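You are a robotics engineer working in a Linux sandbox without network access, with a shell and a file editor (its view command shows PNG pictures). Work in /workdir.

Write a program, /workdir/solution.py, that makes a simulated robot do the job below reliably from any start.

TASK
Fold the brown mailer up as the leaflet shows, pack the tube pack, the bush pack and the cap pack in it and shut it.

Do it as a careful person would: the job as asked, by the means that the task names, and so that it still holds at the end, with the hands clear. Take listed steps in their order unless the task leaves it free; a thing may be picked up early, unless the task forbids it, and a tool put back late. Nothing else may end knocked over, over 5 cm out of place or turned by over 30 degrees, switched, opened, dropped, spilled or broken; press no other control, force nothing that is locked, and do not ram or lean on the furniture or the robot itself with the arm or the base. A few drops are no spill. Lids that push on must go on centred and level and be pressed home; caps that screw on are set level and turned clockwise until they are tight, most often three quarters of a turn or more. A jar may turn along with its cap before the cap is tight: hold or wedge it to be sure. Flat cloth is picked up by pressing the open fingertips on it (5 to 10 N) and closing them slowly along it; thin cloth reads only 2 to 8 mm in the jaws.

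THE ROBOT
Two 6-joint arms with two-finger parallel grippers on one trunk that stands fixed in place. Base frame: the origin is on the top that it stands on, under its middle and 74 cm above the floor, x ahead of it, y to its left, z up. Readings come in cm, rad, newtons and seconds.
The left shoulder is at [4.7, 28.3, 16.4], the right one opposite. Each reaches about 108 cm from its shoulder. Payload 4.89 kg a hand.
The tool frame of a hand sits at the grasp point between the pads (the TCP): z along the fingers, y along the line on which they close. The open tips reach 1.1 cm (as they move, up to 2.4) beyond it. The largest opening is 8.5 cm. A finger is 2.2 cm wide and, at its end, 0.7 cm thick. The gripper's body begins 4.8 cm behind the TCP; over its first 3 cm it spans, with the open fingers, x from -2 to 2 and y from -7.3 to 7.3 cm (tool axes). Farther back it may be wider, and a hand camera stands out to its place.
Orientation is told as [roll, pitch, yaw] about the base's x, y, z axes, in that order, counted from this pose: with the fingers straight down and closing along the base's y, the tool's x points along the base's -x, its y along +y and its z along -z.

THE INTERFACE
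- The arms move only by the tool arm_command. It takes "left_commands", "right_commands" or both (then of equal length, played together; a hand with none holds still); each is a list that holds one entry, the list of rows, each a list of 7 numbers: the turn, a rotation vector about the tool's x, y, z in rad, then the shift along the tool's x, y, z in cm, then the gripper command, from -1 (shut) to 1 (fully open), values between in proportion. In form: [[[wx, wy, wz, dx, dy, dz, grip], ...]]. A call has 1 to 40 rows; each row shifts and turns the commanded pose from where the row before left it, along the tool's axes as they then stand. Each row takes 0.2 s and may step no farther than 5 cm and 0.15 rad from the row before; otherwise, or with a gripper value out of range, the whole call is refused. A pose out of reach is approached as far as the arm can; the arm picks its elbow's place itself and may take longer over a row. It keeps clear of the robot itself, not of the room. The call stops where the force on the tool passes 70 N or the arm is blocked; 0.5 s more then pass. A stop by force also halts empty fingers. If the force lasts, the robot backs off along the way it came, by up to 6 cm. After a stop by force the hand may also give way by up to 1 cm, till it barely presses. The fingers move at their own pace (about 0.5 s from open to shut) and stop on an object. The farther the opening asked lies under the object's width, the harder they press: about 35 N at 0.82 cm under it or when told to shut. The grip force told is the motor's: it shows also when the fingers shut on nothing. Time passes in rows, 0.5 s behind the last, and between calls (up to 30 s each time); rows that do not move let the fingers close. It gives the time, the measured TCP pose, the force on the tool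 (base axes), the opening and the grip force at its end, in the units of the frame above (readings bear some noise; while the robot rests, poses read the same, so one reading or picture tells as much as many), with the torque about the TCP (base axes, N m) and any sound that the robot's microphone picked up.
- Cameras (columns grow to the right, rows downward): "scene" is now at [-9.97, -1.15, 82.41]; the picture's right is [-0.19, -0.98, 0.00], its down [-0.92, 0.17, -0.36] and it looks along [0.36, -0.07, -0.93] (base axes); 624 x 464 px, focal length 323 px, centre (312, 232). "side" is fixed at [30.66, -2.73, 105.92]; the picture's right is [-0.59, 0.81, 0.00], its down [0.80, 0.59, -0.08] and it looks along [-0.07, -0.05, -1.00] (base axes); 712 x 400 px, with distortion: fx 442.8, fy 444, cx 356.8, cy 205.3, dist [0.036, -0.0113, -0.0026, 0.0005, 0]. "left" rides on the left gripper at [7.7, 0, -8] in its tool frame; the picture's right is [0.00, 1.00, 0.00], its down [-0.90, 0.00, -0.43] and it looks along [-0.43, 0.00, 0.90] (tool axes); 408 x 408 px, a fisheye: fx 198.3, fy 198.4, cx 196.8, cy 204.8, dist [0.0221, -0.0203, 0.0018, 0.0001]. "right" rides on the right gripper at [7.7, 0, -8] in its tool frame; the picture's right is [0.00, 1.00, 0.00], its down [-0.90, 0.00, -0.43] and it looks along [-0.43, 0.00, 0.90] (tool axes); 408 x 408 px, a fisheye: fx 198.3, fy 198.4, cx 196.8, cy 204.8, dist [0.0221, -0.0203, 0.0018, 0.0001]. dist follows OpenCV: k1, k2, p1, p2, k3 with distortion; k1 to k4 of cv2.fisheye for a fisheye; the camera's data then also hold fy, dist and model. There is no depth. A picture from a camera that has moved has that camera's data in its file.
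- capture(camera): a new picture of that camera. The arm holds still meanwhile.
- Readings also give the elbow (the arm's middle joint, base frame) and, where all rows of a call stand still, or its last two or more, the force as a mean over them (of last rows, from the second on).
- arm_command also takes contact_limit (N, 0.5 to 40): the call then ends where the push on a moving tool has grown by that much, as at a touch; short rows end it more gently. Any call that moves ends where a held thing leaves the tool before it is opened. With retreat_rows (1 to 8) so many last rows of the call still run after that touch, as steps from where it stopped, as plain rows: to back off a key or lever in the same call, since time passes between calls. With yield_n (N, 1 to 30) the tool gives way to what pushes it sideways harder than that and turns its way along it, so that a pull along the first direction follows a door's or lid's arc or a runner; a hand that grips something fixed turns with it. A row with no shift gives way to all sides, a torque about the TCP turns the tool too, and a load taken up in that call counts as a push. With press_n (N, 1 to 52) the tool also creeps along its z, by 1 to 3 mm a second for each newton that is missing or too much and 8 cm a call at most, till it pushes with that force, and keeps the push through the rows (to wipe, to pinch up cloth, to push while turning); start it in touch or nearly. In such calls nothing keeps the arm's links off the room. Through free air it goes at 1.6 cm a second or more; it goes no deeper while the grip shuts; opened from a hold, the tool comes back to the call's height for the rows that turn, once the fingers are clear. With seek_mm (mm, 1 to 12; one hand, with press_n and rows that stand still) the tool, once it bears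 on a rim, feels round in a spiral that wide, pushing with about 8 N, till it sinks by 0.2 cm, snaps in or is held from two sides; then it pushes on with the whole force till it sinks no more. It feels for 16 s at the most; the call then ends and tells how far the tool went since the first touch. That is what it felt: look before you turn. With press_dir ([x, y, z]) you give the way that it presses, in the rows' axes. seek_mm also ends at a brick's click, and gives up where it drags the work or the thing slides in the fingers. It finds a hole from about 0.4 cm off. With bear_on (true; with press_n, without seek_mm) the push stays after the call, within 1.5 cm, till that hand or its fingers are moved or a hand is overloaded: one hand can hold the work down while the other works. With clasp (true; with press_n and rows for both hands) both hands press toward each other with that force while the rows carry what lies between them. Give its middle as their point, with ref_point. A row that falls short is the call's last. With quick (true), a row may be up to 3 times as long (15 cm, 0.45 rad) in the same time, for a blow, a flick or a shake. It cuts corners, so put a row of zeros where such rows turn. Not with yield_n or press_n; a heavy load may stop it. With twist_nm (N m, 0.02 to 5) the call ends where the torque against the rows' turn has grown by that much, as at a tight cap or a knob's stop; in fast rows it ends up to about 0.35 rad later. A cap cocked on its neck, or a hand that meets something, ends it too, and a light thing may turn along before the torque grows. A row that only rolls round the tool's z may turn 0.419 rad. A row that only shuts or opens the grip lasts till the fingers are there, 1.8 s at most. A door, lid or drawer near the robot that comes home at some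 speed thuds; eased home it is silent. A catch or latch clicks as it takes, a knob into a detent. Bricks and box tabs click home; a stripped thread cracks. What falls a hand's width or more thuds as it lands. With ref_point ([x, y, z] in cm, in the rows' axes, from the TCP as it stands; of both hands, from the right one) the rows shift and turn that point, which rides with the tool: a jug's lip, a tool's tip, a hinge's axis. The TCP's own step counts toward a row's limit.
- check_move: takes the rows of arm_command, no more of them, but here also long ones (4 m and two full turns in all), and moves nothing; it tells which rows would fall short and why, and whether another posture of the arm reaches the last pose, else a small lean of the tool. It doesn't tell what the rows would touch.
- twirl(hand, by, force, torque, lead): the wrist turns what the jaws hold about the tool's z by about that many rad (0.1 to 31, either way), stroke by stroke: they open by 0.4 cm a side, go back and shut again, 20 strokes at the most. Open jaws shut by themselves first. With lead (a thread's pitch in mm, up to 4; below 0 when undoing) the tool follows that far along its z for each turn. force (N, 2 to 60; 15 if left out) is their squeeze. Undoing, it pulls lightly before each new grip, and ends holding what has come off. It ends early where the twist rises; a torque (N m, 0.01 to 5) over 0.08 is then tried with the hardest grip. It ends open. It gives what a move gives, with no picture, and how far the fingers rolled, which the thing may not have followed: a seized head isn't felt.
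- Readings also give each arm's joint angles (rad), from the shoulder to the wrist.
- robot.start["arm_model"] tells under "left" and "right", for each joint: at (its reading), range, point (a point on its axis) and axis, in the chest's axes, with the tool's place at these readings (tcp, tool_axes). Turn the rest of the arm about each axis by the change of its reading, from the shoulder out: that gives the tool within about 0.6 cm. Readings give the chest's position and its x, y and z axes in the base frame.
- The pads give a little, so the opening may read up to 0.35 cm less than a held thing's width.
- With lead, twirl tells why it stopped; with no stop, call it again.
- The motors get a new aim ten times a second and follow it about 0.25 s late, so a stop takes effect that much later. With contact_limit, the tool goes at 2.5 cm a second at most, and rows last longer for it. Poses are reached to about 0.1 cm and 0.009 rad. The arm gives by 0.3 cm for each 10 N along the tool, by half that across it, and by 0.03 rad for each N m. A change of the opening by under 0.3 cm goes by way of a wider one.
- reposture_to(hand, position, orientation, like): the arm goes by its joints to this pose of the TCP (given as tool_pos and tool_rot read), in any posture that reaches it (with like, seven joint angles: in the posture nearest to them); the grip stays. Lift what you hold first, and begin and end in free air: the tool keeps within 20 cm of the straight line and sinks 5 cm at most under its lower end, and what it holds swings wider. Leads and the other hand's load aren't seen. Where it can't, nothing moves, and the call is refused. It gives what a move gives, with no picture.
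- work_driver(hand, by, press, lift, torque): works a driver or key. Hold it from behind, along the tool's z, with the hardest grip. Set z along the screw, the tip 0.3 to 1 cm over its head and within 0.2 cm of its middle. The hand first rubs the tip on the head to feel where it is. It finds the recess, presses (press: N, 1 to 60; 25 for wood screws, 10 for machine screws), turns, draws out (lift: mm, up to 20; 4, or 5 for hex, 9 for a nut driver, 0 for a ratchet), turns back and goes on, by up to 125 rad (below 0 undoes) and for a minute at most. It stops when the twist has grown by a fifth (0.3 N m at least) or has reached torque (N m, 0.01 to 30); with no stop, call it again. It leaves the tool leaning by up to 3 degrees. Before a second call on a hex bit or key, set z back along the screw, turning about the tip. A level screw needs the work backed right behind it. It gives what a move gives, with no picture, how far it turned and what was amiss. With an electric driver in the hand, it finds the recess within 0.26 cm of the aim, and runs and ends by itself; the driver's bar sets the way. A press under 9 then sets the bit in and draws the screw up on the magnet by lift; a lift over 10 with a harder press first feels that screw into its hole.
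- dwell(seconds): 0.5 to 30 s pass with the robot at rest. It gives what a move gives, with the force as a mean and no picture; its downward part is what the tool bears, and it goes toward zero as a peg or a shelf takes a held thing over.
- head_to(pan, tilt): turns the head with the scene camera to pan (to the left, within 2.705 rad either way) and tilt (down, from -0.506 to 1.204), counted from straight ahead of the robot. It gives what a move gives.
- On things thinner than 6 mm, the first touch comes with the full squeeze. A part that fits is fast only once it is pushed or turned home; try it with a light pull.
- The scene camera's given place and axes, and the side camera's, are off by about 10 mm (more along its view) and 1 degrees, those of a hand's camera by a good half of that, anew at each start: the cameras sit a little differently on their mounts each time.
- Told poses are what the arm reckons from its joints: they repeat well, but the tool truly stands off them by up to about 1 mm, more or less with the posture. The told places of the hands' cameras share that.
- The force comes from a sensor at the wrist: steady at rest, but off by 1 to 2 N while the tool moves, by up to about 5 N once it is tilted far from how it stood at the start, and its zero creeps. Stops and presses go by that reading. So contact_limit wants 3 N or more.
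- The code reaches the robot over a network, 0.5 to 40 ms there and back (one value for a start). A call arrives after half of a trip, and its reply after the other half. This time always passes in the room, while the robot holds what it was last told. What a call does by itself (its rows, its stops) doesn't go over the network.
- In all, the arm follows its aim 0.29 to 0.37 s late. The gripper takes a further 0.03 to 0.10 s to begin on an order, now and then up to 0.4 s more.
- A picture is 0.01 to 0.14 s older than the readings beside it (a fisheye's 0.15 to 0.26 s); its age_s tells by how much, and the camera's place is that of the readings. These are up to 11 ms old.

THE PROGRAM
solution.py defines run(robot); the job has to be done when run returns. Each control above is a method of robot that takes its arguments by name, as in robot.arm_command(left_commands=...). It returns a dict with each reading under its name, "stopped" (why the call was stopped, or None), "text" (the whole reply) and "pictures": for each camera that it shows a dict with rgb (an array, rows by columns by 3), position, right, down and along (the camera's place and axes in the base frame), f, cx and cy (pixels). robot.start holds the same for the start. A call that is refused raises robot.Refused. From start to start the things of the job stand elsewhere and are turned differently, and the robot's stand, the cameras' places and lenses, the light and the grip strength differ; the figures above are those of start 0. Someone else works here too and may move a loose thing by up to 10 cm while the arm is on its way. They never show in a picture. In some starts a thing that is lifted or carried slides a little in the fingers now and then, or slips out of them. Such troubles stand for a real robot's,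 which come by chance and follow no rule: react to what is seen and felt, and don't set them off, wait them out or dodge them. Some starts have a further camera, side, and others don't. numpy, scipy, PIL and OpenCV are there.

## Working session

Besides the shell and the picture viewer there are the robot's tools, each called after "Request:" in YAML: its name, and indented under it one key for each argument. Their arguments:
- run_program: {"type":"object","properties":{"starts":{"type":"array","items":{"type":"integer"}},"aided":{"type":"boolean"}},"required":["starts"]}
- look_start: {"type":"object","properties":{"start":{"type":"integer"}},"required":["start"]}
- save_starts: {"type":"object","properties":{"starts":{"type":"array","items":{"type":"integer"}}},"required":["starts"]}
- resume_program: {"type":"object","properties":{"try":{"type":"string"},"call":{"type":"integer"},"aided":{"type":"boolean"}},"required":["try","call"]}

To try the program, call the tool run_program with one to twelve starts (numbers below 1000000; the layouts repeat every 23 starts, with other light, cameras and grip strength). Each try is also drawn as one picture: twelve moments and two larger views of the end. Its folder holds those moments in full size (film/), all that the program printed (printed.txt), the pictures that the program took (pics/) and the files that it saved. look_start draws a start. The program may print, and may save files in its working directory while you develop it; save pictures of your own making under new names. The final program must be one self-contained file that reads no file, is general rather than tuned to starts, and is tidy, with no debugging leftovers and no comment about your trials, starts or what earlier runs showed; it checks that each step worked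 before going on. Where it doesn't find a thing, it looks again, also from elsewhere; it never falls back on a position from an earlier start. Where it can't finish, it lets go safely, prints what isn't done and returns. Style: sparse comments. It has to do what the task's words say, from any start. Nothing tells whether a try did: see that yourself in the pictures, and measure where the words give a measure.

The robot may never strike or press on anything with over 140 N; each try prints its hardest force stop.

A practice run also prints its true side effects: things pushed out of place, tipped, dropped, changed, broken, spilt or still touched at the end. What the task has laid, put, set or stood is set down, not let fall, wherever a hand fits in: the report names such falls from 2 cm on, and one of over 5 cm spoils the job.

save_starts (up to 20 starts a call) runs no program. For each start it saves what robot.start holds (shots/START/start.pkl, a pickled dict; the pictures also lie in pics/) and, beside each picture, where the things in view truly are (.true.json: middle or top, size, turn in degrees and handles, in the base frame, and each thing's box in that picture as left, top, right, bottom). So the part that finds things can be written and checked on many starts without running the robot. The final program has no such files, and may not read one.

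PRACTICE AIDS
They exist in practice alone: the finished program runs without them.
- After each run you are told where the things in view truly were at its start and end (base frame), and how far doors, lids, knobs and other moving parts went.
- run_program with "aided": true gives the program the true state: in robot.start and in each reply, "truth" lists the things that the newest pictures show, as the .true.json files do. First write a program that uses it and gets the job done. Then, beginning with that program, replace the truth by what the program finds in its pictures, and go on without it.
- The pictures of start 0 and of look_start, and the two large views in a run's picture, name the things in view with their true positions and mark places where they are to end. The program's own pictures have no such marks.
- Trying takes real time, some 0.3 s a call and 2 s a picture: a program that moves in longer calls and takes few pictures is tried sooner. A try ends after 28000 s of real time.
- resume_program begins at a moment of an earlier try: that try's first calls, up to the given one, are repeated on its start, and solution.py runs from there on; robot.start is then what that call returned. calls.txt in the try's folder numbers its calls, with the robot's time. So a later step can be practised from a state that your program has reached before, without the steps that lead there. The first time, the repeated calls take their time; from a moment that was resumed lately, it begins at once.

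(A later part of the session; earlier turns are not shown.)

```bash
cd /workdir/src; sed -n 1,520p job.py
```

```text
# ---------------------------------------------------------------- the job

WORK, MIDWAY, NEAR = 29.5, 23, 17.5
PARKS = np.array([(38, 30, 30), (58, 30, 40), (50, 54, 36), (34, 78, 36), (8, 86, 36)], float)
GATES = np.array([(33, 24), (38, 38), (20, 21)], float)
SLOTS = {'tube': (0, -0.3), 'bush': (4.3, -1.1), 'cap': (4.3, -1.1)}


def hand(m):
    """Side m = 1 of the mailer belongs to the left hand, m = -1 to the right."""
    return 'left' if m > 0 else 'right'


def land(pose):
    """The last of the way down to the hard table top, slowly."""
    return [shifted(pose, d * UP) for d in (0.3, 0.22, 0.15, 0.1, 0.05, 0)]


def placed(state):
    return state['x'], state['y'], state['yaw']


def slid(pack, az, d):
    return {**pack, 'x': pack['x'] + d * cs(az)[0], 'y': pack['y'] + d * cs(az)[1]}


Touch = namedtuple('Touch', 'az d z aside lean cam')
Grip = namedtuple('Grip', 'cost cam tilt along width fits_box')


def grips(name):
    """Ways to hold a pack: the side that the camera is over, the wrist's tilt away from it, the place along the pack."""
    length, width, _ = PACKS[name]
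    kinds = [(0, 0, width), (180, 0, width)]
    if length > 7.5:
        kinds += [(cam, along, width) for cam in (0, 180) for along in (-4, 4)]
    else:
        kinds += [(90, 0, length), (270, 0, length)]
    return sorted(Grip(0.01 * abs(tilt) + 0.2 * (i > 1), cam, tilt, along, held, abs(tilt) < 20 and held == width)
                  for tilt in (0, 15, -15, 30, -30, 45) for i, (cam, along, held) in enumerate(kinds))


def outline(name, pack):
    shape = box(*PACKS[name])
    return shape.place(pack, shape.rim, shape.owner)


def park_pose(h, i=0):
    return PARKS[i] * (1, SIDE[h], 1), DOWN, 1


def way_out(h, pose, around):
    """From a pose to the nearest park, straight up or else by a gate: the room left, that park and the way."""
    options, (x, y, z) = [], pose[0]
    for gate in ((x, y), *GATES * (1, np.sign(y))):
        i = int(np.linalg.norm(PARKS[:, :2] * (1, SIDE[h]) - gate, axis=1).argmin())
        way = [pose, (A(*gate, z), *pose[1:]), (A(*gate, max(z, 30)), *pose[1:]), park_pose(h, i)]
        options.append((min(path_margin(h, way, around, -3), 1.5), i, way))
        if options[-1][0] >= min(1.5, margin(h, pose, around) - 0.1):
            break
    return max(options, key=lambda o: o[0])


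class Folder:
    """The folding moves. Poses are given in the mailer's frame, mirrored for m = -1."""

    def __init__(self, robot):
        self.robot, self.bot = robot, Bot(robot)
        self.eyes = Eyes(robot, self.bot)
        self.state, self.holds, self.clicks = {}, {}, {1: 0, -1: 0}
        self.retry, self.looked, self.home = 0, None, False

    def at(self, u, v, z, cam, az=0, lean=0, pitch=0, gap=0, m=1, where=None):
        """Fingertips at a point, the hand's camera towards cam, its wrist leaning towards az and pitched to the front."""
        if m < 0:
            u, cam, az = -u, 180 - cam, 180 - az
        x, y, yaw = where or placed(self.state)
        M, (c, s) = rot(UP, yaw), cs(az)
        R = M @ rot((-s, c, 0), lean) @ rot(X, pitch) @ rot(UP, cam + 180) @ DOWN
        return by_tips(A(x, y, 0) + M @ A(u, v, z), R, gap)

    def angle(self, crease):
        return self.state.get(crease, 0)

    def swung(self, pose, v, z, angle):
        """A pose turned forward about a line along the mailer."""
        x, y, yaw = placed(self.state)
        M = rot(UP, yaw)
        pivot, Q = A(x, y, 0) + M @ A(0, v, z), rot(M @ X, angle)
        return pivot + Q @ (pose[0] - pivot), Q @ pose[1], pose[2]

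    def look(self, *unsure, least=0):
        """Bring the mailer's state up to date, unless it is hidden or has moved under least; gives how far it has moved."""
        if self.looked is self.bot.last and not unsure:
            return 0
        self.views, before = self.eyes.views(), A(*placed(self.state))
        match, state = track_mailer(self.views, self.state, unsure)
        if not unsure and overlap(self.views, self.state)[1] < (400 if match < 0.7 else 150):
            return 0
        if match < 0.55:
            raise Stuck('the mailer is not seen as expected')
        moved = np.abs(wrap(A(*placed(state)) - before) * (1, 1, 0.3)).max()
        if moved < least:
            return 0
        self.state, self.looked = state, self.bot.last
        return moved

    def approach(self, plan, z):
        """Take the hands to the poses that plan() gives, again if the mailer is no longer where it was."""
        for _ in range(3):
            self.bot.move({h: self.bot.over(h, pose, z) for h, pose in plan().items()})
            moved = self.look()
            if moved < 1:
                return
            if moved > 2.5:
                break
        raise Stuck('the mailer has moved')

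    def raised(self):
        """Balls on the parts of the mailer that stand up from the table."""
        P = MAILER.place(self.state, MAILER.fill[:, :3], MAILER.fill[:, 3].astype(int)) if self.state else []
        return [(p, p, 0.9) for p in P if p[2] > 2]

    def park(self, left=0, right=0):
        """Hands go from park to park in the order of the list. One that is at the mailer leaves it straight up."""
        ways, cmd, raised = {}, self.bot.cmd, self.raised()
        for h, i in (('left', left), ('right', right)):
            apart = raised and gaps(hand_capsules(*cmd[h]), raised).min() > 4
            _, j, way = way_out(h, cmd[h], keep_off(other(h), cmd[other(h)]) + (raised if apart else []))
            ways[h] = way[1:] + [park_pose(h, k) for k in range(i, j, 1 if j > i else -1)][::-1]
        self.bot.move(ways)

    def free(self, *hands):
        for h in hands:
            if h in self.holds:
                self.holds.pop(h)()

    def withdraw(self, h):
        """Open the jaws a little and draw them back, as far as the arm has room for it."""
        p, R, _ = self.bot.pose(h)
        poses = [(p - back * R[:, 2], R, jaws(self.bot.opening(h) + 2.2)) for back in (8, 6, 4, 2, 0)]
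        least = min(-0.3, margin(h, poses[-1]))
        self.bot.go(h, [poses[-1]] * 2 + [next(pose for pose in poses if margin(h, pose) >= least)], step=3)

    def off_centre(self):
        x, y, yaw = placed(self.state)
        return not -1.2 < x - WORK < 2.8 or abs(y) > 2 or abs(wrap(yaw - 90)) > 7

    # ---- lifting a flat panel by its edge

    def edge(self, hinge, out, r, m=1):
        """Poses of a finger's flat side on a panel's edge, by the panel's angle and the push in cm."""
        def pose(a, push, z=0.0):
            c, s = cs(a)
            u, v = A(*hinge) + A(*cs(out)) * (r * c + 1.1 - push + 0.2 * s)
            return self.at(u, v, z + (r - 0.008 * a) * s, out, m=m)
        return pose

    def lift(self, h, edge, stiff=True):
        bot, force = self.bot, 14 + 3 * self.retry
        bot.go(h, [edge(0, 2.2, 1)])
        bot.go(h, [edge(0, 2.2, 0.05)] * 2, step=0.3)
        z = self.ground = bot.pose(h)[0][2] - tip_len(-1) - 0.34
        push, outward = force / 30, unit(edge(0, 0)[0] - edge(0, 1)[0])
        bot.go(h, [edge(0, 2.2, 0.7), edge(0, -0.8, 0.7)])
        bot.go(h, land(edge(0, -0.8, z)) + [edge(0, push, z)] * 2, step=0.12)
        for _ in range(4 if stiff else 0):
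            felt = bot.force(h) @ outward
            if felt > 0.8 * force:
                break
            push += (force - felt) / 30 if felt > 3 else 0.45
            bot.go(h, [edge(0, push, z)] * 2, step=0.12)
        bot.go(h, [edge(a, push + 0.002 * a, z) for a in (*np.arange(1.5, 16, 2), *range(18, 89, 5))])
        if bot.force(h)[2] > 10:  # The edge has slipped under the fingertips.
            bot.go(h, [shifted(bot.cmd[h], UP * (bot.force(h)[2] / 30 + 0.2))] * 2, step=0.3)

    def raise_flat(self, choices):
        """Pin the blank with one hand and lift a panel with the other. A choice is (crease, edge, pin point, pin camera)."""
        bot, plan = self.bot, {}

        def option(w, choice, lean):
            crease, edge, point, cam = choice
            pin = lambda z: self.at(*point, z, cam, *lean)
            room = [margin(w, edge(*x), capsules(other(w), pin(0))) for x in ((0, -1), (88, 0))] + [margin(other(w), pin(0))]
            return min(*room, 4) + 0.1 * np.minimum(room, 4).sum(), w, crease, edge, pin

        def hover():
            leans = [(0, 0)] + [(az, 12) for az in (20, 160, 90, 270)]
            _, *plan['best'] = max((option(*o) for o in product(SIDE, choices, leans)), key=lambda o: o[0])
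            w, _, edge, pin = plan['best']
            return {other(w): pin(2), w: edge(0, 2.2, 2)}

        self.approach(hover, 14)
        w, crease, edge, pin = plan['best']
        bot.go(other(w), [pin(1), pin(-1), pin(-1)], step=0.3)
        self.lift(w, edge)
        bot.move({w: [edge(88, -3), edge(88, -7.5), edge(88, -7.5, 6)], other(w): [pin(-1), pin(-1), pin(12)]}, step=3)
        self.state[crease] = 42

    # ---- moving the mailer by a raised panel

    def handle(self, hinge, out, cam):
        """Poses of the jaws round an upright panel, by the distance beyond its crease and the TCP's height."""
        def pose(d=0, z=3.6, gap=0, where=None):
            return self.at(*(A(*hinge) + d * A(*cs(out))), z - tip_len(jaws(gap)), cam, gap=gap, where=where)
        return pose

    def grab(self, h, G, idle=0):
        bot = self.bot
        self.approach(lambda: {h: G(2.4, 9.5, 8.5), other(h): park_pose(other(h), idle)}, max(13, self.summit()[2] + 4))
        bot.go(h, [G(2.4, 3.2, 8.5)], step=3)
        bot.go(h, [G(2.1, 3.2, 5.5), G(1.1, 3.3, 3), G(0, 3.5), G(0, 3.5), G()], step=0.6)
        self.check_pinch(h)

    def check_pinch(self, h):
        if self.bot.opening(h) < 0.12:
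            raise Stuck('the jaws hold no card')

    def drag(self, h, G, *places):
        self.bot.go(h, [G(where=where) for where in places], step=1.5, turn=0.06)
        self.state.update(zip(('x', 'y', 'yaw'), places[-1]))
        self.check_pinch(h)

    def drop_handle(self, h, G):
        self.bot.go(h, [G(1.6, 3.4, 5.5), G(2.4, 3.2, 8.5), G(2.4, 3.2, 8.5), G(2.4, 10, 8.5)], step=2)

    def summit(self):
        """The mailer's highest point, in its own frame."""
        P = MAILER.place({**self.state, 'x': 0, 'y': 0, 'yaw': 0}, MAILER.rim, MAILER.owner)
        return P[P[:, 2].argmax()]

    def front_handle(self, m):
        return self.handle((5 * m, -5.9), 270, 90 - 90 * m)

    def front_side(self):
        """The side whose hand takes the front wall most easily."""
        return max((1, -1), key=lambda m: margin(hand(m), self.front_handle(m)(2.4, 3.2, 8.5)))

    def square_way(self, x):
        now = placed(self.state)
        return (max(now[0], min(x, 32)), *now[1:]), (x, 0, 90)

    def centre(self):
        if not self.off_centre():
            return
        if self.clicks[1]:
            return self.square_up(WORK)
        m = self.front_side()
        G = self.front_handle(m)
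        self.free(*SIDE)
        self.grab(hand(m), G)
        self.drag(hand(m), G, *self.square_way(WORK + (1.3 if self.angle('front') < 70 else 0)))
        self.drop_handle(hand(m), G)
        self.look()

    # ---- turning a blank that lies with its lid away from the robot

    def turn_way(self, m):
        """Places of the blank while side flap m goes round by the front."""
        yaw = self.state['yaw']
        sweep = (90 - yaw) % 360 - (360 if m < 0 else 0)
        turns = np.linspace((yaw, 4 * m), (yaw + sweep, 0), 18)
        return [(17 + 8.7 * cs(a)[1], aside - 8.7 * cs(a)[0], a) for a, aside in turns]

    def raise_handle(self):
        def reach(m):
            return max(min(margin(h, self.at(u, 0, 0, 0, m=m)) for u in (17.5, 25)) for h in SIDE)

        m = max((1, -1), key=reach)
        self.raise_flat([(('inner', m), self.edge((16.83, v), 0, 6.87, m), (m * u, v), cam)
                         for v, u, cam in product((0, -1.3, 1.3), (8, 4, 0, -4), (0, 90, 180, 270))])

    def turn_round(self):
        m = max((1, -1), key=lambda m: self.angle(('inner', m)))
        way, options = self.turn_way(m), []
        for h, cam in product(SIDE, (90, 270)):
            G = self.handle((17.51 * m, 0), 90 - 90 * m, cam)
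            poses = [G(2.4, 3.2, 8.5)] + [G(where=where) for where in way]
            options.append((path_margin(h, poses, keep_off(other(h), park_pose(other(h), 1))), h, G))
        _, h, G = max(options, key=lambda o: o[0])
        self.grab(h, G, 1)
        self.drag(h, G, *self.turn_way(m))
        self.drop_handle(h, G)
        self.look()
        press = lambda u, z: self.at(u, 0, z, 90, m=m)
        self.bot.go(h, [press(19.5, 9), press(19.5, 4), press(22, 1.5), press(22.5, 0.2), press(22.5, 0.2)], step=1)
        self.bot.wait(6)
        self.bot.go(h, [press(22.5, 10)])
        self.state['inner', m] = 10
        self.park()

    # ---- front and back walls

    def raise_front(self):
        self.raise_flat([('front', self.edge((u, -5.9), 270, 6.5), (u, v), cam)
                         for u, v, cam in product((-6, -3.5, 3.5, 6), (2, 4.3), (0, 180))])

    def raise_back(self):
        """Crease the back wall by pinning it down and swinging the base over it."""
        m = self.front_side()
        bot, w, h, G = self.bot, hand(m), hand(-m), self.front_handle(m)
        self.grab(w, G)
        self.drag(w, G, *self.square_way(36.5))
        pin = lambda z, v=11.3: self.at(5, v, z, 90, 80, 32, m=-m)
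        bot.go(h, bot.over(h, pin(1.2), 14 + self.angle('back') / 3))
        bot.go(h, [pin(-0.1)] * 2, step=0.3)

        def swing(a):
            lean, (c, s) = np.interp(a, [70, 140], [0, 30]), cs(a)
            return self.at(5, 5.9 - 11.8 * c + 1.15 * cs(lean)[1], 0.15 + 11.8 * s + 1.15 * cs(lean)[0], 0, 90, lean, m=m)

        bot.go(w, [swing(a) for a in range(0, 121, 5)])
        bot.go(h, [pin(2, 13), self.at(13, 19, 5, 90, 80, 25, m=-m), self.at(15, 19, 18, 90, m=-m),
                   self.at(26, 4, 24, 90, m=-m)], step=3)
        bot.go(w, [swing(a) for a in range(125, 141, 5)])
        bot.wait(5)
        bot.go(w, [swing(a) for a in range(140, -1, -5)])
        self.state['back'] = 66
        self.drag(w, G, (WORK + 1.3, 0, 90))
        self.drop_handle(w, G)
        self.state.update(x=WORK, front=46)

    def pin_flap(self, m):
        """Pin the flat side flap m with two fingertips; the other hand waits over the other side."""
        bot, h, pin = self.bot, hand(m), lambda z, gap=6.8: self.at(16.3, 1.3 * (m > 0), z, 270, gap=gap, m=m)
        self.free(other(h))
        self.centre()
        if h not in self.holds:
            self.approach(lambda: {h: pin(2), other(h): self.at(17, -4, 12, 0, m=-m)}, 16)
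            bot.go(h, [pin(1), pin(-0.9), pin(-0.9)], step=0.3)
            self.holds[h] = lambda: bot.go(h, [pin(0.3), pin(0.8, 7.4), pin(12, 7.4)], step=3)
            self.look()
        if bot.force(h)[2] < 20:
            bot.go(h, [shifted(bot.cmd[h], UP * (bot.force(h)[2] - 33) / 30)] * 2, step=0.3)

    def set_front(self):
        """Fold the front wall well past upright, so that it springs back to upright."""
        bot, w = self.bot, 'right'
        self.pin_flap(1)

        def push(a):
            c, s = cs(a)
            if a < 90:
                return self.at(-3, -6.6 - 6.4 * c - 0.15 * s, max(0.5, 6.5 * s - 1.8), 180)
            return self.at(-3, -6.4 - 5 * c - 0.15 * s, 0.15 + 5 * s - 0.15 * c, 180)

        bot.go(w, bot.over(w, push(15), 11))
        bot.go(w, [push(a) for a in (*range(40, 151, 10), 154, 154)])
        bot.wait(5)
        bot.go(w, [push(a) for a in (*range(144, 59, -12), 60)] + [shifted(push(60), 6 * UP), self.at(-17, -4, 12, 180)])
        self.state.update({'front': 85, ('front ear', 1): -10, ('front ear', -1): -10})

    # ---- ears and side walls

    def back_ear(self, m):
        bot, w = self.bot, hand(m)
        self.pin_flap(-m)

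        def push(a):
            (c, s), gap = cs(a), np.interp(a, [0, 90, 130], [8.5, 4.5, 2.5])
            v = 6.05 - 4.2 * s + np.interp(a, [60, 110], [0, 0.4]) - gap / 2
            return self.at(11.3 + 4.2 * c + 0.15 * s, v, np.interp(a, [30, 90], [1.4, 2.3]), 0,
                           np.interp(a, [80, 130], [0, -50]), 12, gap=gap, m=m)

        behind = lambda u, v, z: self.at(u, v - 4.25, z, 0, 0, 12, gap=8.5, m=m)
        bot.go(w, bot.over(w, behind(17.5, 7, 9), 12) + [behind(16.5, 9.3, 4), behind(15.3, 9.3, 1.5)], step=4)
        bot.go(w, [push(a) for a in (*range(0, 91, 15), 100, 115, 130, 130)], step=1.5)
        bot.wait(3)
        away = [self.at(16, v, z, 0, gap=4, m=m) for v, z in ((-0.5, 3), (-1.5, 10))]
        bot.go(w, [push(a) for a in range(115, 59, -18)] + away, step=2)
        self.state.update({'back': 61, ('back ear', m): 73})

    def front_ear(self, m):
        bot, w = self.bot, hand(m)
        self.pin_flap(-m)

        def twist(a, gap=0.5, z=2.8, dv=0):
            c, s = cs(a)
            return self.at(10 + 4.2 * c, -5.9 + 4.2 * s + dv, z, a, gap=gap, m=m)

        first = int(max(0, self.angle(('front ear', m))))
        bot.go(w, bot.over(w, twist(first, 5, 8.5, -1), 9) + [twist(first, 5, dv=-1), twist(first, 2.5, dv=-0.5)], step=4)
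        bot.go(w, [twist(first)] + [twist(a) for a in (*range(first, 150, 8), 152)])
        bot.wait(4)
        bot.go(w, [twist(a) for a in range(144, 87, -8)] + [twist(88, 2), twist(88, 2), twist(88, 2, 9),
                                                           self.at(19, -2, 12, 0, m=m)])
        self.state['front ear', m] = 86

    def steady(self, m):
        """Hold the mailer by its other side while side m is creased."""
        if m > 0:
            self.pin_flap(-1)
        else:
            self.square_up(WORK)

    def crease_inner(self, m):
        self.steady(m)
        bot, w, edge = self.bot, hand(m), self.edge((16.83, -1.5), 0, 6.87, m)
        bot.go(w, bot.over(w, edge(0, 2.2, 6), 11))
        self.lift(w, edge, self.angle(('inner', m)) < 5)

        def push(a):
            c, s = cs(a)
            return self.at(18.2 + 4.8 * c + 0.15 * s, -1.7, 0.15 + 4.8 * s - 0.15 * c, 0, m=m)

        bot.go(w, [self.at(19.5, -1.6, 6, 0, m=m)] + [push(a) for a in (*range(90, 146, 11), 150, 150)], step=2)
        bot.go(w, [self.at(u, -1.7, z, 0, m=m) for u, z in ((16, 5), (19, 5), (23.2, 4.5))], step=2)
        self.state['inner', m] = 73

    def crease_outer(self, m):
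        self.steady(m)
        bot, w, edge, z = self.bot, hand(m), self.edge((10.33, -1), 0, 7.33, m), self.ground
        push, beside = 0.35 + 0.2 * self.retry, self.at(23.2, -1, 1, 0, m=m)
        bot.go(w, bot.over(w, shifted(beside, 3.5 * UP), 0) + [beside, edge(0, -1, z + 0.5)], step=2)
        bot.go(w, land(edge(0, -0.8, z)) + [edge(0, push, z)] * 2, step=0.12)
        bot.go(w, [edge(a, push + 0.002 * a, z) for a in (*np.arange(1.5, 16, 2), *range(18, 89, 5))])
        bot.go(w, [edge(88, -2), edge(88, -7), edge(88, -7, 5)], step=3)
        self.state['outer', m] = 42

    def hold_lid(self):
        """The right hand draws the lid forward and holds it, and with it the back wall, upright."""
        def pose(v, z, gap=8.5, pitch=0):
            return self.at(-4.5, v - gap / 2, z, 180, pitch=pitch, gap=gap)

        def leave():
            way = [pose(6.2, 20.5, 0, 4), pose(8.3, 20.5, 4), pose(8.3, 20.5, 4), pose(8.3, 27, 4)]
            self.bot.go('right', way + [self.at(-22, -1, 26, 180)], step=3)

        def behind(v=21.5, z=17.5):
            _, edge, top = self.summit()
            return min(v, edge + 4), max(z, top - 3.4)

        self.free('right')
        self.centre()
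        if self.retry:
            self.look('back')
        self.approach(lambda: {'right': shifted(pose(*behind()), 6.5 * UP)}, 28)
        way = [behind(), behind(17), behind(13, 19.5)] + [(6.5, 20.5, gap) for gap in (8.5, 6, 3.5, 1.5)]
        way += [(6.35, 20.5, 0)] * 2 + [(6.2, 20.25, 0, 4)] * 2
        self.bot.go('right', [pose(*x) for x in way], step=2)
        self.check_pinch('right')
        self.state['back'] = 86
        self.look()
        return leave

    def roll(self, m):
        """Roll the inner wall over the ears, keep it loosely between the pads and seat its tabs with the palm."""
        bot, w = self.bot, hand(m)
        leave_lid = self.hold_lid() if m > 0 else self.steady(m)

        def P(u, z, lean=0, gap=0.9, finger=1, v=2.5):
            (c, s), half = cs(lean), finger * max(gap, 1) / 2
            return self.at(u - half * c, v, z + half * s + 0.9, 90, 0, lean, 33, gap, m)

        def seat(u, gap, v):
            press = lambda z: P(u, z, 0, gap, v=v)
            bot.go(w, [press(1.7)] * 2 + [press(0.3)] * 2 + [press(0)] * 2 + [press(-0.3)] * 2, step=0.2)
            depth = -0.3 - np.clip((46 - bot.force(w)[2]) / 30, 0, 1.2)
            bot.go(w, [press(depth)] * 3, step=0.1)
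            if gap > 1 and bot.heard.count('click') < 2:  # Shutting the jaws slides the tabs over to their slots.
                bot.go(w, [(*bot.cmd[w][:2], jaws(cm)) for cm in (0.8, 0.8, 0.4, 0.4, 0.1, 0.1, 0.1, gap, gap)])
            bot.go(w, [press(1.7)], step=1)

        if m > 0:  # The back ear has come down on the outer wall: lifting the wall pushes it aside.
            edge = self.edge((10.33, -1), 0, 7.33)
            bot.go(w, bot.over(w, edge(25, -1.5, -1), 0) + [edge(a, 0, -1) for a in range(25, 81, 5)], step=3)
            bot.go(w, [edge(80, -2), edge(80, -7), edge(80, -7, 5)], step=3)
            self.look()
        lead = lambda *x: P(*x, finger=-1)
        bot.go(w, bot.over(w, lead(17.5, 13, 15, 7.5), 14) + [lead(17.5, 8.7, 20, 7.5)])
        way = [lead(12.5, 9.3, 33, 7.5), lead(11.3, 8.3, 35, 7.5)] + [lead(10.5, 7.5, 35, g) for g in (7.5, 6.3, 5.1, 4.1)]
        way += [P(12.1, 5.1, 35, 4.1), P(10.6, 5.1, 30, 4.6), P(10.55, 4.9, 15, 4.2), P(10.55, 4.5, 0, 3.7)]
        bot.go(w, way, step=1, turn=0.1)
        if bot.opening(w) > 4.8:
            raise Stuck('the inner wall has not turned down')
        bot.heard = ''
        bot.go(w, [P(10.5, z, 0, gap) for z, gap in ((3.8, 2.9), (3.3, 2.2), (2.5, 1.6), (1.7, 1.6), (1.7, 0.7))], step=0.4)
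        for u, gap, v in ((10.5, 0.7, 2.5), (10.6, 1.3, 2.5), (10.4, 0.7, 2.5), (10.65, 1.2, 1.8), (10.5, 0.5, 3.3)):
            if bot.heard.count('click') < 2:
                seat(u, gap, v)
        if 'click' in bot.heard:
            seat(10.5, 1.3, 2.5)
        bot.go(w, [P(10.5, 1.7, 0, 2.5)] * 3)
        self.clicks[m] = bot.heard.count('click')
        if not self.clicks[m]:
            self.state.update({('outer', m): 48, ('top', m): 33, ('inner', m): 75})
            raise Stuck('the tabs did not click')
        self.state.update(finished(m))
        if m > 0:
            self.hold_wall()
            leave_lid()
        else:
            bot.go(w, [self.wall_pose(m, 3, back) for back in (0, 0, 8)], step=3)

    def wall_pose(self, m, gap, back=0):
        return self.at(10, -0.35 * back, 3 + back, 90, pitch=20, gap=gap, m=m)

    def hold_wall(self):
        self.bot.go('left', [self.wall_pose(1, gap) for gap in (3, 1.5, 0.5, 0.5)], step=2)
        self.holds['left'] = lambda: self.withdraw('left')
        if self.bot.opening('left') < 0.65:
            raise Stuck('the jaws do not hold the side wall')

    def square_up(self, x):
        """Hold the finished side wall with the left hand, with the mailer square in front of the robot."""
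        if 'left' not in self.holds:
            self.park()
            self.approach(lambda: {'left': self.wall_pose(1, 4, 8)}, 16)
            self.bot.go('left', [self.wall_pose(1, 4)], step=2)
            self.hold_wall()
        now = A(*placed(self.state))
        if np.abs((now - (x, 0, 90)) * (1, 1, 0.3)).max() > 0.6:
            (p, R, grip), Q = self.bot.cmd['left'], rot(UP, 90 - now[2])
            self.bot.go('left', [(A(x, 0, 0) + Q @ (p - now * (1, 1, 0)), Q @ R, grip)], step=1, turn=0.06)
            self.state.update(x=x, y=0, yaw=90)
            self.look()

    # ---- lid
```

```bash
cd /workdir/src; sed -n 520,1040p job.py
```

```text
    # ---- lid

    def fold_tuck(self):
        bot, w = self.bot, 'right'
        self.square_up(MIDWAY)

        def twist(a, gap=0.5, back=0):
            return self.swung(self.at(-3 - 0.6 * back, 7.6, 20.6 + 0.8 * back, 180, 180, 36, gap=gap), 7.6, 18, a - 6)

        if self.retry:
            self.look('tuck')
        first = int(max(0, self.angle('tuck')))
        bot.go(w, bot.over(w, twist(first + 6, 8.5, 7), 27) + [twist(first + 6, 8.5)])
        bot.go(w, [twist(first + 6, 4), twist(first, 1.5), twist(first)] + [twist(a) for a in (*range(first, 110, 8), 112)])
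        bot.go(w, [twist(108, 0)] * 3)
        self.check_pinch(w)
        bot.go(w, [twist(a) for a in range(104, 63, -8)] + [twist(62, 2.5), twist(62, 2.5), twist(62, 2.5, 8),
                                                           self.at(-18, -6, 24, 180, pitch=30, gap=2.5)])
        self.state['tuck'] = 62

    def fold_wings(self):
        """Both hands turn the wings in, bring the mailer near and lower the lid till they are inside; the left holds on."""
        bot, first = self.bot, np.clip(self.angle('lid') - 5, -5, 16)

        def wing(m, a, gap=0.5, lid=first, back=0, lean=25):
            a, out = max(a, np.clip(self.angle(('wing', m)), 0, 60)), 4 + 0.5 * back
            pose = self.at(9.2 + out * cs(a)[0], 6.45 - out * cs(a)[1], 13.25 + 0.9 * back, 180 - a, -a, lean, gap=gap, m=m)
            return self.swung(pose, 6.45, 6.65, lid)

        def both(way, **pace):
            bot.move({hand(m): [wing(m, *x) for x in way] for m in (1, -1)}, **pace)

        def leave(m):
            way = [wing(m, 92, 2.4, 46)] * 3 + [wing(m, 92, 2.4, 46, 4, 17)]
            bot.go(hand(m), way + [shifted(way[-1], A(0, 4 * m, 4)), self.at(21, -7, 20, 90, pitch=30, m=m)], step=3)

        hover = lambda: {hand(m): wing(m, 0, 6, first, 5) for m in (1, -1)}
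        if min(margin(h, pose) for h, pose in hover().items()) < 2:
            self.square_up(WORK)
        self.free(*SIDE)
        self.approach(hover, 22)
        both([(0, gap) for gap in (6, 3, 1.5, 0.5, 0.5)] + [(a,) for a in (*range(0, 97, 8), 100)] + [(97, 0)] * 3, step=3)
        self.state.update({('wing', m): 89 for m in (1, -1)})
        for h in SIDE:
            self.check_pinch(h)
        self.state.update(x=NEAR, y=0, yaw=90)
        both([(97, 0)], step=1.5, turn=0.06)
        both([(np.interp(lid, [25, 40, 46], [97, 95, 92]), 0, lid) for lid in np.linspace(first, 46, 11)], step=3)
        self.holds['left'] = lambda: leave(1)
        self.state['lid'] = 51
        leave(-1)

    def shut(self):
        """Two fingertips, one on the lid and one on the tuck, steer the tuck inside the front wall."""
        bot, w, h = self.bot, 'right', 'left'

        def straddle(lid, tuck=66, from_crease=4):
            way = lambda a: A(-cs(a)[1], cs(a)[0])
            pitch, (half, depth) = lid + tuck / 2 - 90, from_crease * A(*cs(tuck / 2))
            v, z = A(6.3, 6.65) + 11.47 * way(lid) - depth * way(pitch)
            return self.at(-2, v, z, 180, pitch=pitch, gap=2 * half + 0.3)

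        def press(lid, gap=7.5):
            c, s = cs(lid)
            return self.at(-2, 6.3 - 7.5 * s + 0.15 * c - gap / 2, 6.8 + 7.5 * c + 0.15 * s, 180, gap=gap)

        def gently(way, limit, step=1):
            bot.go(w, way, step=step, turn=0.08, contact_limit=limit)
            if bot.last['stopped']:
                raise Stuck('the lid is jammed')

        if self.angle('lid') < 40:
            self.fold_wings()
        self.approach(lambda: {w: shifted(straddle(32), 4 * UP)}, 24)
        bot.go(w, [straddle(32)])
        bot.go(w, [straddle(a) for a in range(34, 53, 3)], step=0.25, contact_limit=6)
        lid = min(range(32, 53), key=lambda a: np.linalg.norm(straddle(a)[0] - bot.cmd[w][0]))
        self.free(h)
        stop = lambda v, z: self.at(8, v, z, 0, 80, 24)
        bot.go(h, bot.over(h, stop(10, 6), 22) + [stop(8, 4), stop(7.3, 3)], step=4)
        way = [(max(lid, 46), 72), (max(lid, 48), 90), (53, 105), (56, 110), (61, 110), (66, 108)]
        way += [(71, 104, 3.1), (76, 98, 2.3)]
        gently([straddle(*x) for x in way] + [press(77, 4.2), press(78, 6)], 15)
        gently([press(a) for a in (80, 88, 92, 92)], 25, 0.4)
        self.state.update(lid=94, tuck=85)
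        self.home = bot.force(w)[2] < 11
        bot.wait(8)
        bot.go(w, [press(a) for a in (88, 80, 60)], step=0.4)
        bot.move({w: [press(40), self.at(-20, -3, 16, 180, gap=8.5)], h: [stop(10, 14), self.at(20, -3, 16, 0, gap=8.5)]})


class Job(Folder):
    """Finds the things, moves the packs and takes the steps in their order."""

    def __init__(self, robot):
        super().__init__(robot)
        self.packs, self.tried = {}, {name: [] for name in PACKS}
        self.todo, self.seen_at = 'find the mailer', None

    def look(self, *unsure, least=0):
        """The packs in the mailer go along with it."""
        moved = super().look(*unsure, least=least)
        now = placed(self.state)
        (x, y, yaw), self.seen_at = self.seen_at or now, now
        for pack in self.packs.values():
            if pack and pack['z']:
                dx, dy, _ = rot(UP, now[2] - yaw) @ A(pack['x'] - x, pack['y'] - y, 0)
                pack.update(x=now[0] + dx, y=now[1] + dy, yaw=pack['yaw'] + now[2] - yaw)
        return moved

    def survey(self):
        """Look at the flat blank from two sides; its outline also tells how the cameras sit."""
        bot = self.bot
        self.robot.head_to(pan=0, tilt=1.2)
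        for y, z in ((17, 30), (26, 32), (20, 35)):
            bot.move({h: bot.over(h, (A(30, y * m, z), DOWN, -1), 40) for h, m in SIDE.items()})
            first = self.eyes.views()
            bot.move({h: [self.at(22, -33, 20, 0, 300, 15, m=m, where=(0, 0, 90))] for h, m in SIDE.items()})
            self.views = first + self.eyes.views()
            match, self.state = track_mailer(self.views, {}, mounts=self.eyes.mounts)
            shift = A(*placed(track_mailer(self.views[3:4], self.state)[1])) - placed(track_mailer(first[:1], self.state)[1])
            if match > 0.68 and np.abs(shift[:2]).max() < 0.6:
                self.packs = {name: find_pack(name, self.views) for name in PACKS}
                return
            self.eyes = Eyes(self.robot, bot)
        raise Stuck('the flat blank is not seen')

    def seek(self, name):
        """Look for a pack all over the table, from one place after another."""
        self.free(*SIDE)
        self.park()
        for x, y, i in ((38, 30, 0), (30, 14, 0), (42, 50, 1), (34, 78, 2)):
            self.bot.move({h: [(A(x, y * m, 34), DOWN, -1)] for h, m in SIDE.items()})
            self.packs[name] = find_pack(name, self.eyes.views())
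            if self.packs[name]:
                break
        self.park()
        if not self.packs[name]:
            raise Stuck('the %s pack is not seen' % name)
        self.packs[name]['z'] = 0.3 * self.inside(name)

    # ---- packs

    def local(self, name):
        """A pack's outline in the mailer's frame."""
        P = outline(name, self.packs[name]) - (self.state['x'], self.state['y'], 0)
        return (P @ rot(UP, self.state['yaw']))[:, :2]

    def inside(self, name):
        return bool(self.clicks[-1] and self.packs[name] and (np.abs(self.local(name).mean(0)) < (9.5, 5.9)).all())

    def packed(self, name):
        return self.inside(name) and np.abs(self.local(name)[:, 0]).max() < 9.1 and self.local(name)[:, 1].min() > -5

    def obstacles(self, name):
        found = self.raised()
        for neighbour, pack in self.packs.items():
            if pack and neighbour != name and not self.inside(neighbour):
                length, width, _ = PACKS[neighbour]
                middle, half = A(pack['x'], pack['y'], -0.5), A(*cs(pack['yaw']), 0) * (length - width) / 2
                found.append((middle - half, middle + half, width / 2))
        return found

    def grasp(self, pack, grip, gap, back=0):
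        z = pack['z'] + 0.35 + 1.1 * abs(cs(grip.tilt)[1])
        p, R, _ = self.at(grip.along, 0, z, grip.cam, grip.cam + 180, grip.tilt, gap=grip.width, where=placed(pack))
        return p - back * R[:, 2], R, jaws(gap)

    def tried_here(self, name):
        pack = self.packs[name]
        return [way for place, way in self.tried[name] if np.hypot(place['x'] - pack['x'], place['y'] - pack['y']) < 2]

    def plan_carry(self, name, goals, refused):
        """The way to take a pack to one of the goals that has most room for its cost, or None."""
        pack, around, tried, best = self.packs[name], self.obstacles(name), self.tried_here(name), (-99, None)
        lid = [(p, p, 0) for p in MAILER.place(self.state, MAILER.rim, MAILER.owner) if p[2] > 12]
        needed = lambda cost: max(best[0] + cost, -0.3)
        for grip, idle, h in product(grips(name), range(len(PARKS)), SIDE):
            cost = grip.cost + 0.1 * idle + tried.count((h, grip))
            if needed(cost) >= 1.5 or pack['z'] and not grip.fits_box or (h, grip) in refused:
                continue
            near = around + keep_off(other(h), park_pose(other(h), idle))
            hover, grasp = self.grasp(pack, grip, 8.5, 12 if pack['z'] else 8), self.grasp(pack, grip, grip.width + 2.6)
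            room = min(1.5, margin(h, hover, near), 1.5 if pack['z'] else margin(h, grasp, near))
            if needed(cost) >= room:
                continue
            entry, start, way_in = way_out(h, hover, near)
            for (i, goal), turn, route in product(enumerate(goals), (0, 180, -180), range(len(GATES) + 2)):
                extra = cost + 0.02 * i + 0.7 * (goal['z'] < goals[0]['z']) + 0.1 * (route > 0) + 0.9 * (route > len(GATES))
                if needed(extra) >= min(room, entry) or goal['z'] and not grip.fits_box:
                    continue
                goal = {**goal, 'yaw': pack['yaw'] + wrap(goal['yaw'] - pack['yaw'], 180) + turn}
                end = self.grasp(goal, grip, 6)
                if goal['z']:
                    end = gaps(capsules(h, end)[:8], lid).min() + 0.2
                else:
                    end = min(margin(h, end), margin(h, shifted(end, 10 * UP), near))
                if end > needed(extra):
                    way = self.carry_way(pack, goal, grip, route)
                    least = min(room, entry, end, path_margin(h, way, near, needed(extra)))
                    if least > needed(extra):
                        best = least - extra, (h, grip, goal, route, way_in[::-1], {h: start, other(h): idle})
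        return best[1]

    def carry_way(self, pack, goal, grip, route):
        """Low over the table (route 0), by one of the gates, or high; it ends above the goal."""
        x, y, _ = placed(self.state)
        side, high = np.sign(pack['y'] - y), route > len(GATES)
        lift = 28 if high else 9.5 if pack['z'] else 2.6
        stops = [(*placed(pack), lift)]
        if 0 < route and not high:
            stops.append((*GATES[route - 1] * (1, side), pack['yaw'], lift))
        if not goal['z']:
            stops.append((*placed(goal), lift))
        else:
            if lift < 9:
                stops += [(x + 3, y + 23 * side, goal['yaw'], z) for z in (lift, 9.3)]
            stops += [(goal['x'] + 2, goal['y'], goal['yaw'], z) for z in (max(lift, 9.3), 9.3)]
        places = stops[:1]
        for a, b in zip(stops, stops[1:]):
            places += list(np.linspace(a, b, int(abs(b[2] - a[2]) / 15) + 2)[1:])
        return [self.grasp(dict(zip(('x', 'y', 'yaw', 'z'), place)), grip, grip.width - 1.2) for place in places]

    def find_again(self, name, h):
        """Look at a pack from above. False if it or the mailer, seen only roughly from here, is no longer where it was."""
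        before, moved = self.packs[name], self.look(least=3)
        pack = find_pack(name, self.own_view(h), before, 4, 4)
        if pack and np.hypot(pack['x'] - before['x'], pack['y'] - before['y']) < 2:
            pack['yaw'] = before['yaw'] + wrap(pack['yaw'] - before['yaw'], 180)
            self.packs[name] = pack
            return abs(pack['yaw'] - before['yaw']) < 20 and not moved
        self.packs[name] = None if before['z'] else find_pack(name, self.views, before, 13, 13)
        return False

    def checked_plan(self, name, goals):
        """Park the hands for the best plan that the robot itself finds within reach."""
        pack, refused = self.packs[name], []
        while len(refused) < 8 and (plan := self.plan_carry(name, goals, refused)):
            h, grip, goal, route, way_in, parks = plan
            self.park(**parks)
            way = self.carry_way(pack, goal, grip, route)
            if self.bot.reaches(h, [*way_in, self.grasp(pack, grip, 7), *way[::2], self.grasp(goal, grip, 5)]):
                self.tried[name].append((dict(pack), (h, grip)))
                return plan[:-1]
            refused.append((h, grip))
        return None

    def fingertip(self, pack, touch, d, z, gap=0):
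        where, towards = slid(pack, touch.az, d), touch.az + touch.aside
        return self.at(0, 0, z, towards + touch.cam, towards, touch.lean, gap=gap, where=(where['x'], where['y'], 0))

    def plan_slides(self, name):
        """Ways to draw a pack out into the open, the best first."""
        pack, around, tried, options = self.packs[name], self.obstacles(name), self.tried_here(name), []
        taken, (length, width, height) = self.taken(name, MAILER.place(self.state, MAILER.rim, MAILER.owner)), PACKS[name]
        hooks = [(pack['yaw'] + 90 * i, -2.5 - size / 2, 1.1) for i, size in enumerate((length, width) * 2)]
        for az, d, z in hooks + [(az, 0, height) for az in range(0, 360, 20)]:
            x, y, _ = placed(slid(pack, az, 8))
            on_table = min(0, pack['x']) < x < max(32, pack['x']) and abs(y) < max(52, abs(pack['y']) + 1)
            if on_table and all(taken(slid(pack, az, s)) > min(0.7, taken(pack) - 0.1) for s in (d, 2, 5, 8)):
                worth = min(np.hypot(x - 6, abs(y) - 42), np.hypot(x, y), 24) + 0.25 * min(x, 16) + 3 * (d < 0)
                styles = product((0,) if d else (0, 40, -40, 80, -80), (40, 55, 20), (180, 0))
                for touch, h, idle in product([Touch(az, d, z, *style) for style in styles], SIDE, (0, 1, 3, 4)):
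                    cost = 0.02 * abs(touch.aside) + 0.05 * abs(touch.lean - 40) + (touch.cam == 0) + 0.5 * idle
                    options.append((cost + 4 * tried.count((h, az // 40, d)) - worth, touch, h, idle))
        for _, touch, h, idle in sorted(options):
            near, (_, d, z, *_) = around + keep_off(other(h), park_pose(other(h), idle)), touch
            way = [self.fingertip(pack, touch, *x) for x in ((4, 8.7, 8.5), (d, 3.5), (d, z), (d + 8, z), (d + 8, 5))]
            if margin(h, way[2], near) > -0.3 and path_margin(h, way, near, -0.3) > -0.3:
                entry, start, way_in = way_out(h, way[0], near)
                if entry > -0.3:
                    yield h, touch, way_in[::-1], way, {h: start, other(h): idle}

    def slide(self, name):
        """Move a pack that no grip can take, with a fingertip behind it or else on its top."""
        bot = self.bot
        for h, touch, way_in, way, parks in () if self.packs[name]['z'] else self.plan_slides(name):
            self.park(**parks)
            if bot.reaches(h, way_in + way):
                break
        else:
            raise Stuck('the %s pack is out of reach' % name)
        az, d, z, *_ = touch
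        self.tried[name].append((dict(self.packs[name]), (h, az // 40, d)))
        bot.go(h, way_in)
        if not self.find_again(name, h):
            raise Stuck('the %s pack is not seen where it was' % name)
        pack = self.packs[name]
        tip = lambda *x: self.fingertip(pack, touch, *x)
        bot.go(h, [tip(d, 3.5)] + [tip(d, z + 1.5)] * 2, step=2)
        bot.go(h, [tip(d, z)], step=0.3, contact_limit=5)
        for _ in range(0 if d else 3):
            if bot.force(h)[2] < 7:
                bot.go(h, [shifted(bot.cmd[h], -0.25 * UP)] * 2)
        bot.go(h, [shifted(bot.cmd[h], 8 * A(*cs(az), 0))], step=0.5)
        bot.go(h, [tip(d + 7.5, 5), way_in[-1]], step=2)
        self.packs[name] = slid(pack, az, 7.5)
        self.find_again(name, h)
        self.park()

    def carry(self, name, goals):
        bot = self.bot
        self.free(*SIDE)
        plan = self.checked_plan(name, goals)
        if not plan:
            return self.slide(name)
        h, grip, goal, route, way_in = plan
        bot.go(h, way_in)
        if not self.find_again(name, h):
            raise Stuck('the %s pack is not seen where it was' % name)
        pack, width = self.packs[name], grip.width
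        gap = width + (1.2 if pack['z'] else 2.6)
        way = self.carry_way(pack, goal, grip, route)

        def put_back():
            i = min(range(len(way)), key=lambda i: np.linalg.norm(way[i][0] - bot.cmd[h][0]))
            bot.go(h, way[i::-1], step=2.5, turn=0.1)
            self.lower(h, self.grasp(pack, grip, width - 1.2))
            self.release(h, width)

        bot.go(h, [self.grasp(pack, grip, gap, back) for back in (8, 8, 2.5)], step=3)
        bot.go(h, [self.grasp(pack, grip, gap)], step=0.5, contact_limit=10)
        self.packs[name] = None
        if bot.cmd[h][0][2] > self.grasp(pack, grip, gap)[0][2] + 0.7:
            raise Stuck('a finger has landed on the %s pack' % name)
        bot.go(h, [(*bot.cmd[h][:2], jaws(width + more)) for more in (0.5, -0.3, -1.2, -1.2, -1.2)])
        self.holds[h] = put_back
        for part in filter(None, (way[:1], way[1:-3], way[-3:])):
            bot.go(h, part, step=2.5, turn=0.1)
            if bot.opening(h) < width - 0.8:
                del self.holds[h]
                raise Stuck('the %s pack is not in the jaws' % name)
        if self.lower(h, self.grasp(goal, grip, width - 1.2)) > 1.9:
            raise Stuck('something is in the way of the %s pack' % name)
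        del self.holds[h]
        self.release(h, width)
        self.packs[name] = goal
        if goal['z']:
            self.inspect(h)
        else:
            self.find_again(name, h)
            self.park()

    def lower(self, h, pose):
        """Down to a pose or to the first touch; gives the height that is left."""
        bot = self.bot
        bot.go(h, [shifted(pose, UP * min(7, bot.cmd[h][0][2] - pose[0][2]))], step=1.5)
        bot.go(h, [shifted(pose, -0.25 * UP)], step=0.5, contact_limit=7)
        return bot.cmd[h][0][2] - pose[0][2]

    def release(self, h, width):
        p, R, _ = self.bot.cmd[h]
        self.bot.go(h, [(p + z * UP, R, jaws(width + 0.6)) for z in (0.1, 0.1, 0.1, 3)], step=1)
        self.bot.go(h, [shifted(self.bot.cmd[h], 7 * UP)], step=2.5)

    def own_view(self, h):
        return [v for v in self.views if v.name == h]

    def swept(self):
        """Points of the table over which the blank and the hands are still to pass."""
        if self.clicks[-1]:
            return grid(WORK, 0, 12, 17, 1)
        places = [placed(self.state)]
        if abs(wrap(places[0][2] - 90)) > 60:
            places += self.turn_way(1) + self.turn_way(-1)[::-1] + [(25.7, 0, 90)]
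        places += [(max(places[-1][0], 32), *places[-1][1:]), (36.5, 0, 90), (WORK - 4, 0, 90)]
        points = [grid(WORK + 1, 0, 5, 27.5, 1)]
        for a, b in zip(np.array(places), np.array(places[1:])):
            for f in np.linspace(0, 1, 7):
                where = a + f * A(*(b - a)[:2], wrap(b[2] - a[2]))
                points.append(MAILER.place(dict(zip(('x', 'y', 'yaw'), where)), MAILER.rim[::2], MAILER.owner[::2]))
        return np.vstack(points)

    def taken(self, name, points):
        """Gives the distance of a pack at any place from these points and from the other packs."""
        others = [outline(n, p) for n, p in self.packs.items() if n != name and p]
        tree = cKDTree(np.vstack([points] + others)[:, :2])
        return lambda place: tree.query(outline(name, place)[:, :2])[0].min()

    def spots(self, name):
        """Free places beside the work at which a hand reaches a pack easily."""
        taken, side = self.taken(name, self.swept()), np.sign(self.packs[name]['y'])
        rows = (31.8, 25) if self.clicks[-1] else (31.8, 25, 18, 12)
        spots = [dict(x=x, y=y * m, z=0, yaw=90) for x, m in product(rows, (side, -side))
                 for y in np.arange(24, min(52 - PACKS[name][0] / 2, x + 22), 1.5)]
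        return [s for s in spots if taken(s) > 2.8][::2]

    def clear_away(self, name):
        if not self.packs[name]:
            self.seek(name)
        if not self.out_of_way(name):
            self.carry(name, self.spots(name))

    def out_of_way(self, name):
        if not self.packs[name]:
            return False
        now, least = (cKDTree(P[:, :2]).query(outline(name, self.packs[name])[:, :2])[0].min()
                      for P in (MAILER.place(self.state, MAILER.rim, MAILER.owner), self.swept()))
        return least > np.clip(now - 0.2, 0.6, 1.2)

    def slots(self, name):
        """The places on the mailer's floor that are farthest from the packs in it."""
        u, v = SLOTS[name]
        places = [self.at(m * u, v, 0, 0)[0] for m in (1, -1)]
        places = [dict(x=x, y=y, z=0.3, yaw=self.state['yaw']) for x, y, _ in places]
        others = [A(*placed(self.packs[n])[:2]) for n in ('bush', 'cap') if n != name and self.inside(n)]
        return [max(places, key=lambda p: np.linalg.norm(placed(p)[:2] - others[0]))] if others else places[:1 + (u > 0)]

    def inspect(self, h):
        """Look into the mailer from above for the packs that are not known to lie outside."""
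        names = [name for name in PACKS if self.inside(name) or not self.packs[name]]
        self.bot.go(h, self.bot.over(h, self.at(-4, -3, 13, 0, gap=8.5, m=SIDE[h]), 14))
        self.look()
        for name in names:
            self.packs[name] = find_pack(name, self.own_view(h), {**self.state, 'z': 0.3}, 4.9, 7.7)

    def pack(self, name):
        self.centre()
        if not self.packs[name]:
            self.free(*SIDE)
            self.park()
            self.inspect('left')
        if not self.packs[name]:
            self.seek(name)
        if not self.packed(name):
            self.carry(name, self.slots(name) + ([] if self.inside(name) else self.spots(name)))

    def leaves_room(self, name):
        return self.inside('bush') or not self.inside(name) or self.local(name)[:, 1].mean() > 3

    def push_back(self, name):
        """Slide a pack along the floor to the back wall."""
        bot = self.bot
        h = min(SIDE, key=lambda h: abs(bot.cmd[h][0][1]))
        edge = self.local(name)
        tips = lambda v, z, pitch=0: self.at(edge[:, 0].mean(), v, z, 270, pitch=pitch, gap=4)
        first = max(edge[:, 1].min() - 1.7, -4.4)
        bot.go(h, bot.over(h, tips(first, 9), 14) + [tips(first, 4)], step=3)
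        bot.go(h, [tips(first, 0.8)], step=0.5, contact_limit=7)
        last = 4.75 - PACKS[name][1]
        bot.go(h, [tips(last, 0.9, 16), tips(last - 1, 0.9, 14)], step=0.5)
        bot.go(h, [tips(-2, 11, 8)], step=3)
        self.inspect(h)

    # ---- the sequence

    def back_off(self):
        """Let go of everything and take the hands clear."""
        bot = self.bot
        for h in sorted(SIDE, key=lambda h: (h in self.holds, -bot.cmd[h][0][2])):
            if h in self.holds:
                self.free(h)
            elif bot.cmd[h][0][2] < 28:
                self.withdraw(h)
        self.park()

    def step(self, words, action, done, *unsure):
        """Do something until a look shows that it is done."""
        self.todo, why = words, None
        for attempt in range(8):
            self.retry = min(attempt, 4)
            try:
                if why:
                    self.back_off()
                    self.look(*unsure)
                why = None
                if not done():
                    action()
                    self.look(*unsure)
                if done():
                    return
            except Stuck as trouble:
                why = trouble
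        raise Stuck(why or 'it did not hold')

    def fold(self, words, action, crease, least, most, *args):
        self.step(words, lambda: action(*args), lambda: least < self.angle(crease) < most, crease)

    def run(self):
        self.survey()
        for name in PACKS:
            self.step('move the %s pack aside' % name, lambda: self.clear_away(name), lambda: self.out_of_way(name))
        faces_away = lambda: abs(wrap(self.state['yaw'] - 90)) < 60
        flaps = ('inner', 1), ('inner', -1)
        self.step('lift a flap', self.raise_handle, lambda: faces_away() or max(map(self.angle, flaps)) > 20, *flaps)
        self.step('turn the blank round', self.turn_round, faces_away)
        self.fold('raise the front wall', self.raise_front, 'front', 20, 110)
        self.fold('raise the back wall', self.raise_back, 'back', 45, 110)
        self.fold('set the front wall upright', self.set_front, 'front', 70, 102)
        for m in (-1, 1):
            self.fold('turn in a back ear', self.back_ear, ('back ear', m), 55, 130, m)
            self.fold('turn in a front ear', self.front_ear, ('front ear', m), 60, 130, m)
        for m in (1, -1):
            self.fold('crease an inner wall', self.crease_inner, ('inner', m), 55, 130, m)
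            self.fold('raise a side wall', self.crease_outer, ('outer', m), 30, 130, m)
            self.step('roll a side wall over the ears', lambda: self.roll(m), lambda: self.clicks[m])
        for name in (*PACKS, *PACKS):
            self.step('pack the %s pack' % name, lambda: self.pack(name), lambda: self.packed(name))
            self.step('push the tube pack to the back', lambda: self.push_back('tube'), lambda: self.leaves_room('tube'))
        wings = ('wing', 1), ('wing', -1)
        self.step('fold the tuck flap', self.fold_tuck, lambda: self.angle('tuck') > 30)
        is_shut = lambda: self.home and self.angle('lid') > 80
        self.step('fold the wings in and shut the lid', self.shut, is_shut, 'lid', *wings)
        self.park()


def run(robot):
    job = Job(robot)
    try:
        job.run()
    except (Stuck, robot.Refused) as trouble:
        print('Not done: %s (%s), nor the steps after it.' % (job.todo, trouble))
        try:
            job.back_off()
        except (Stuck, robot.Refused):
            print('The hands could not be taken fully clear.')
```

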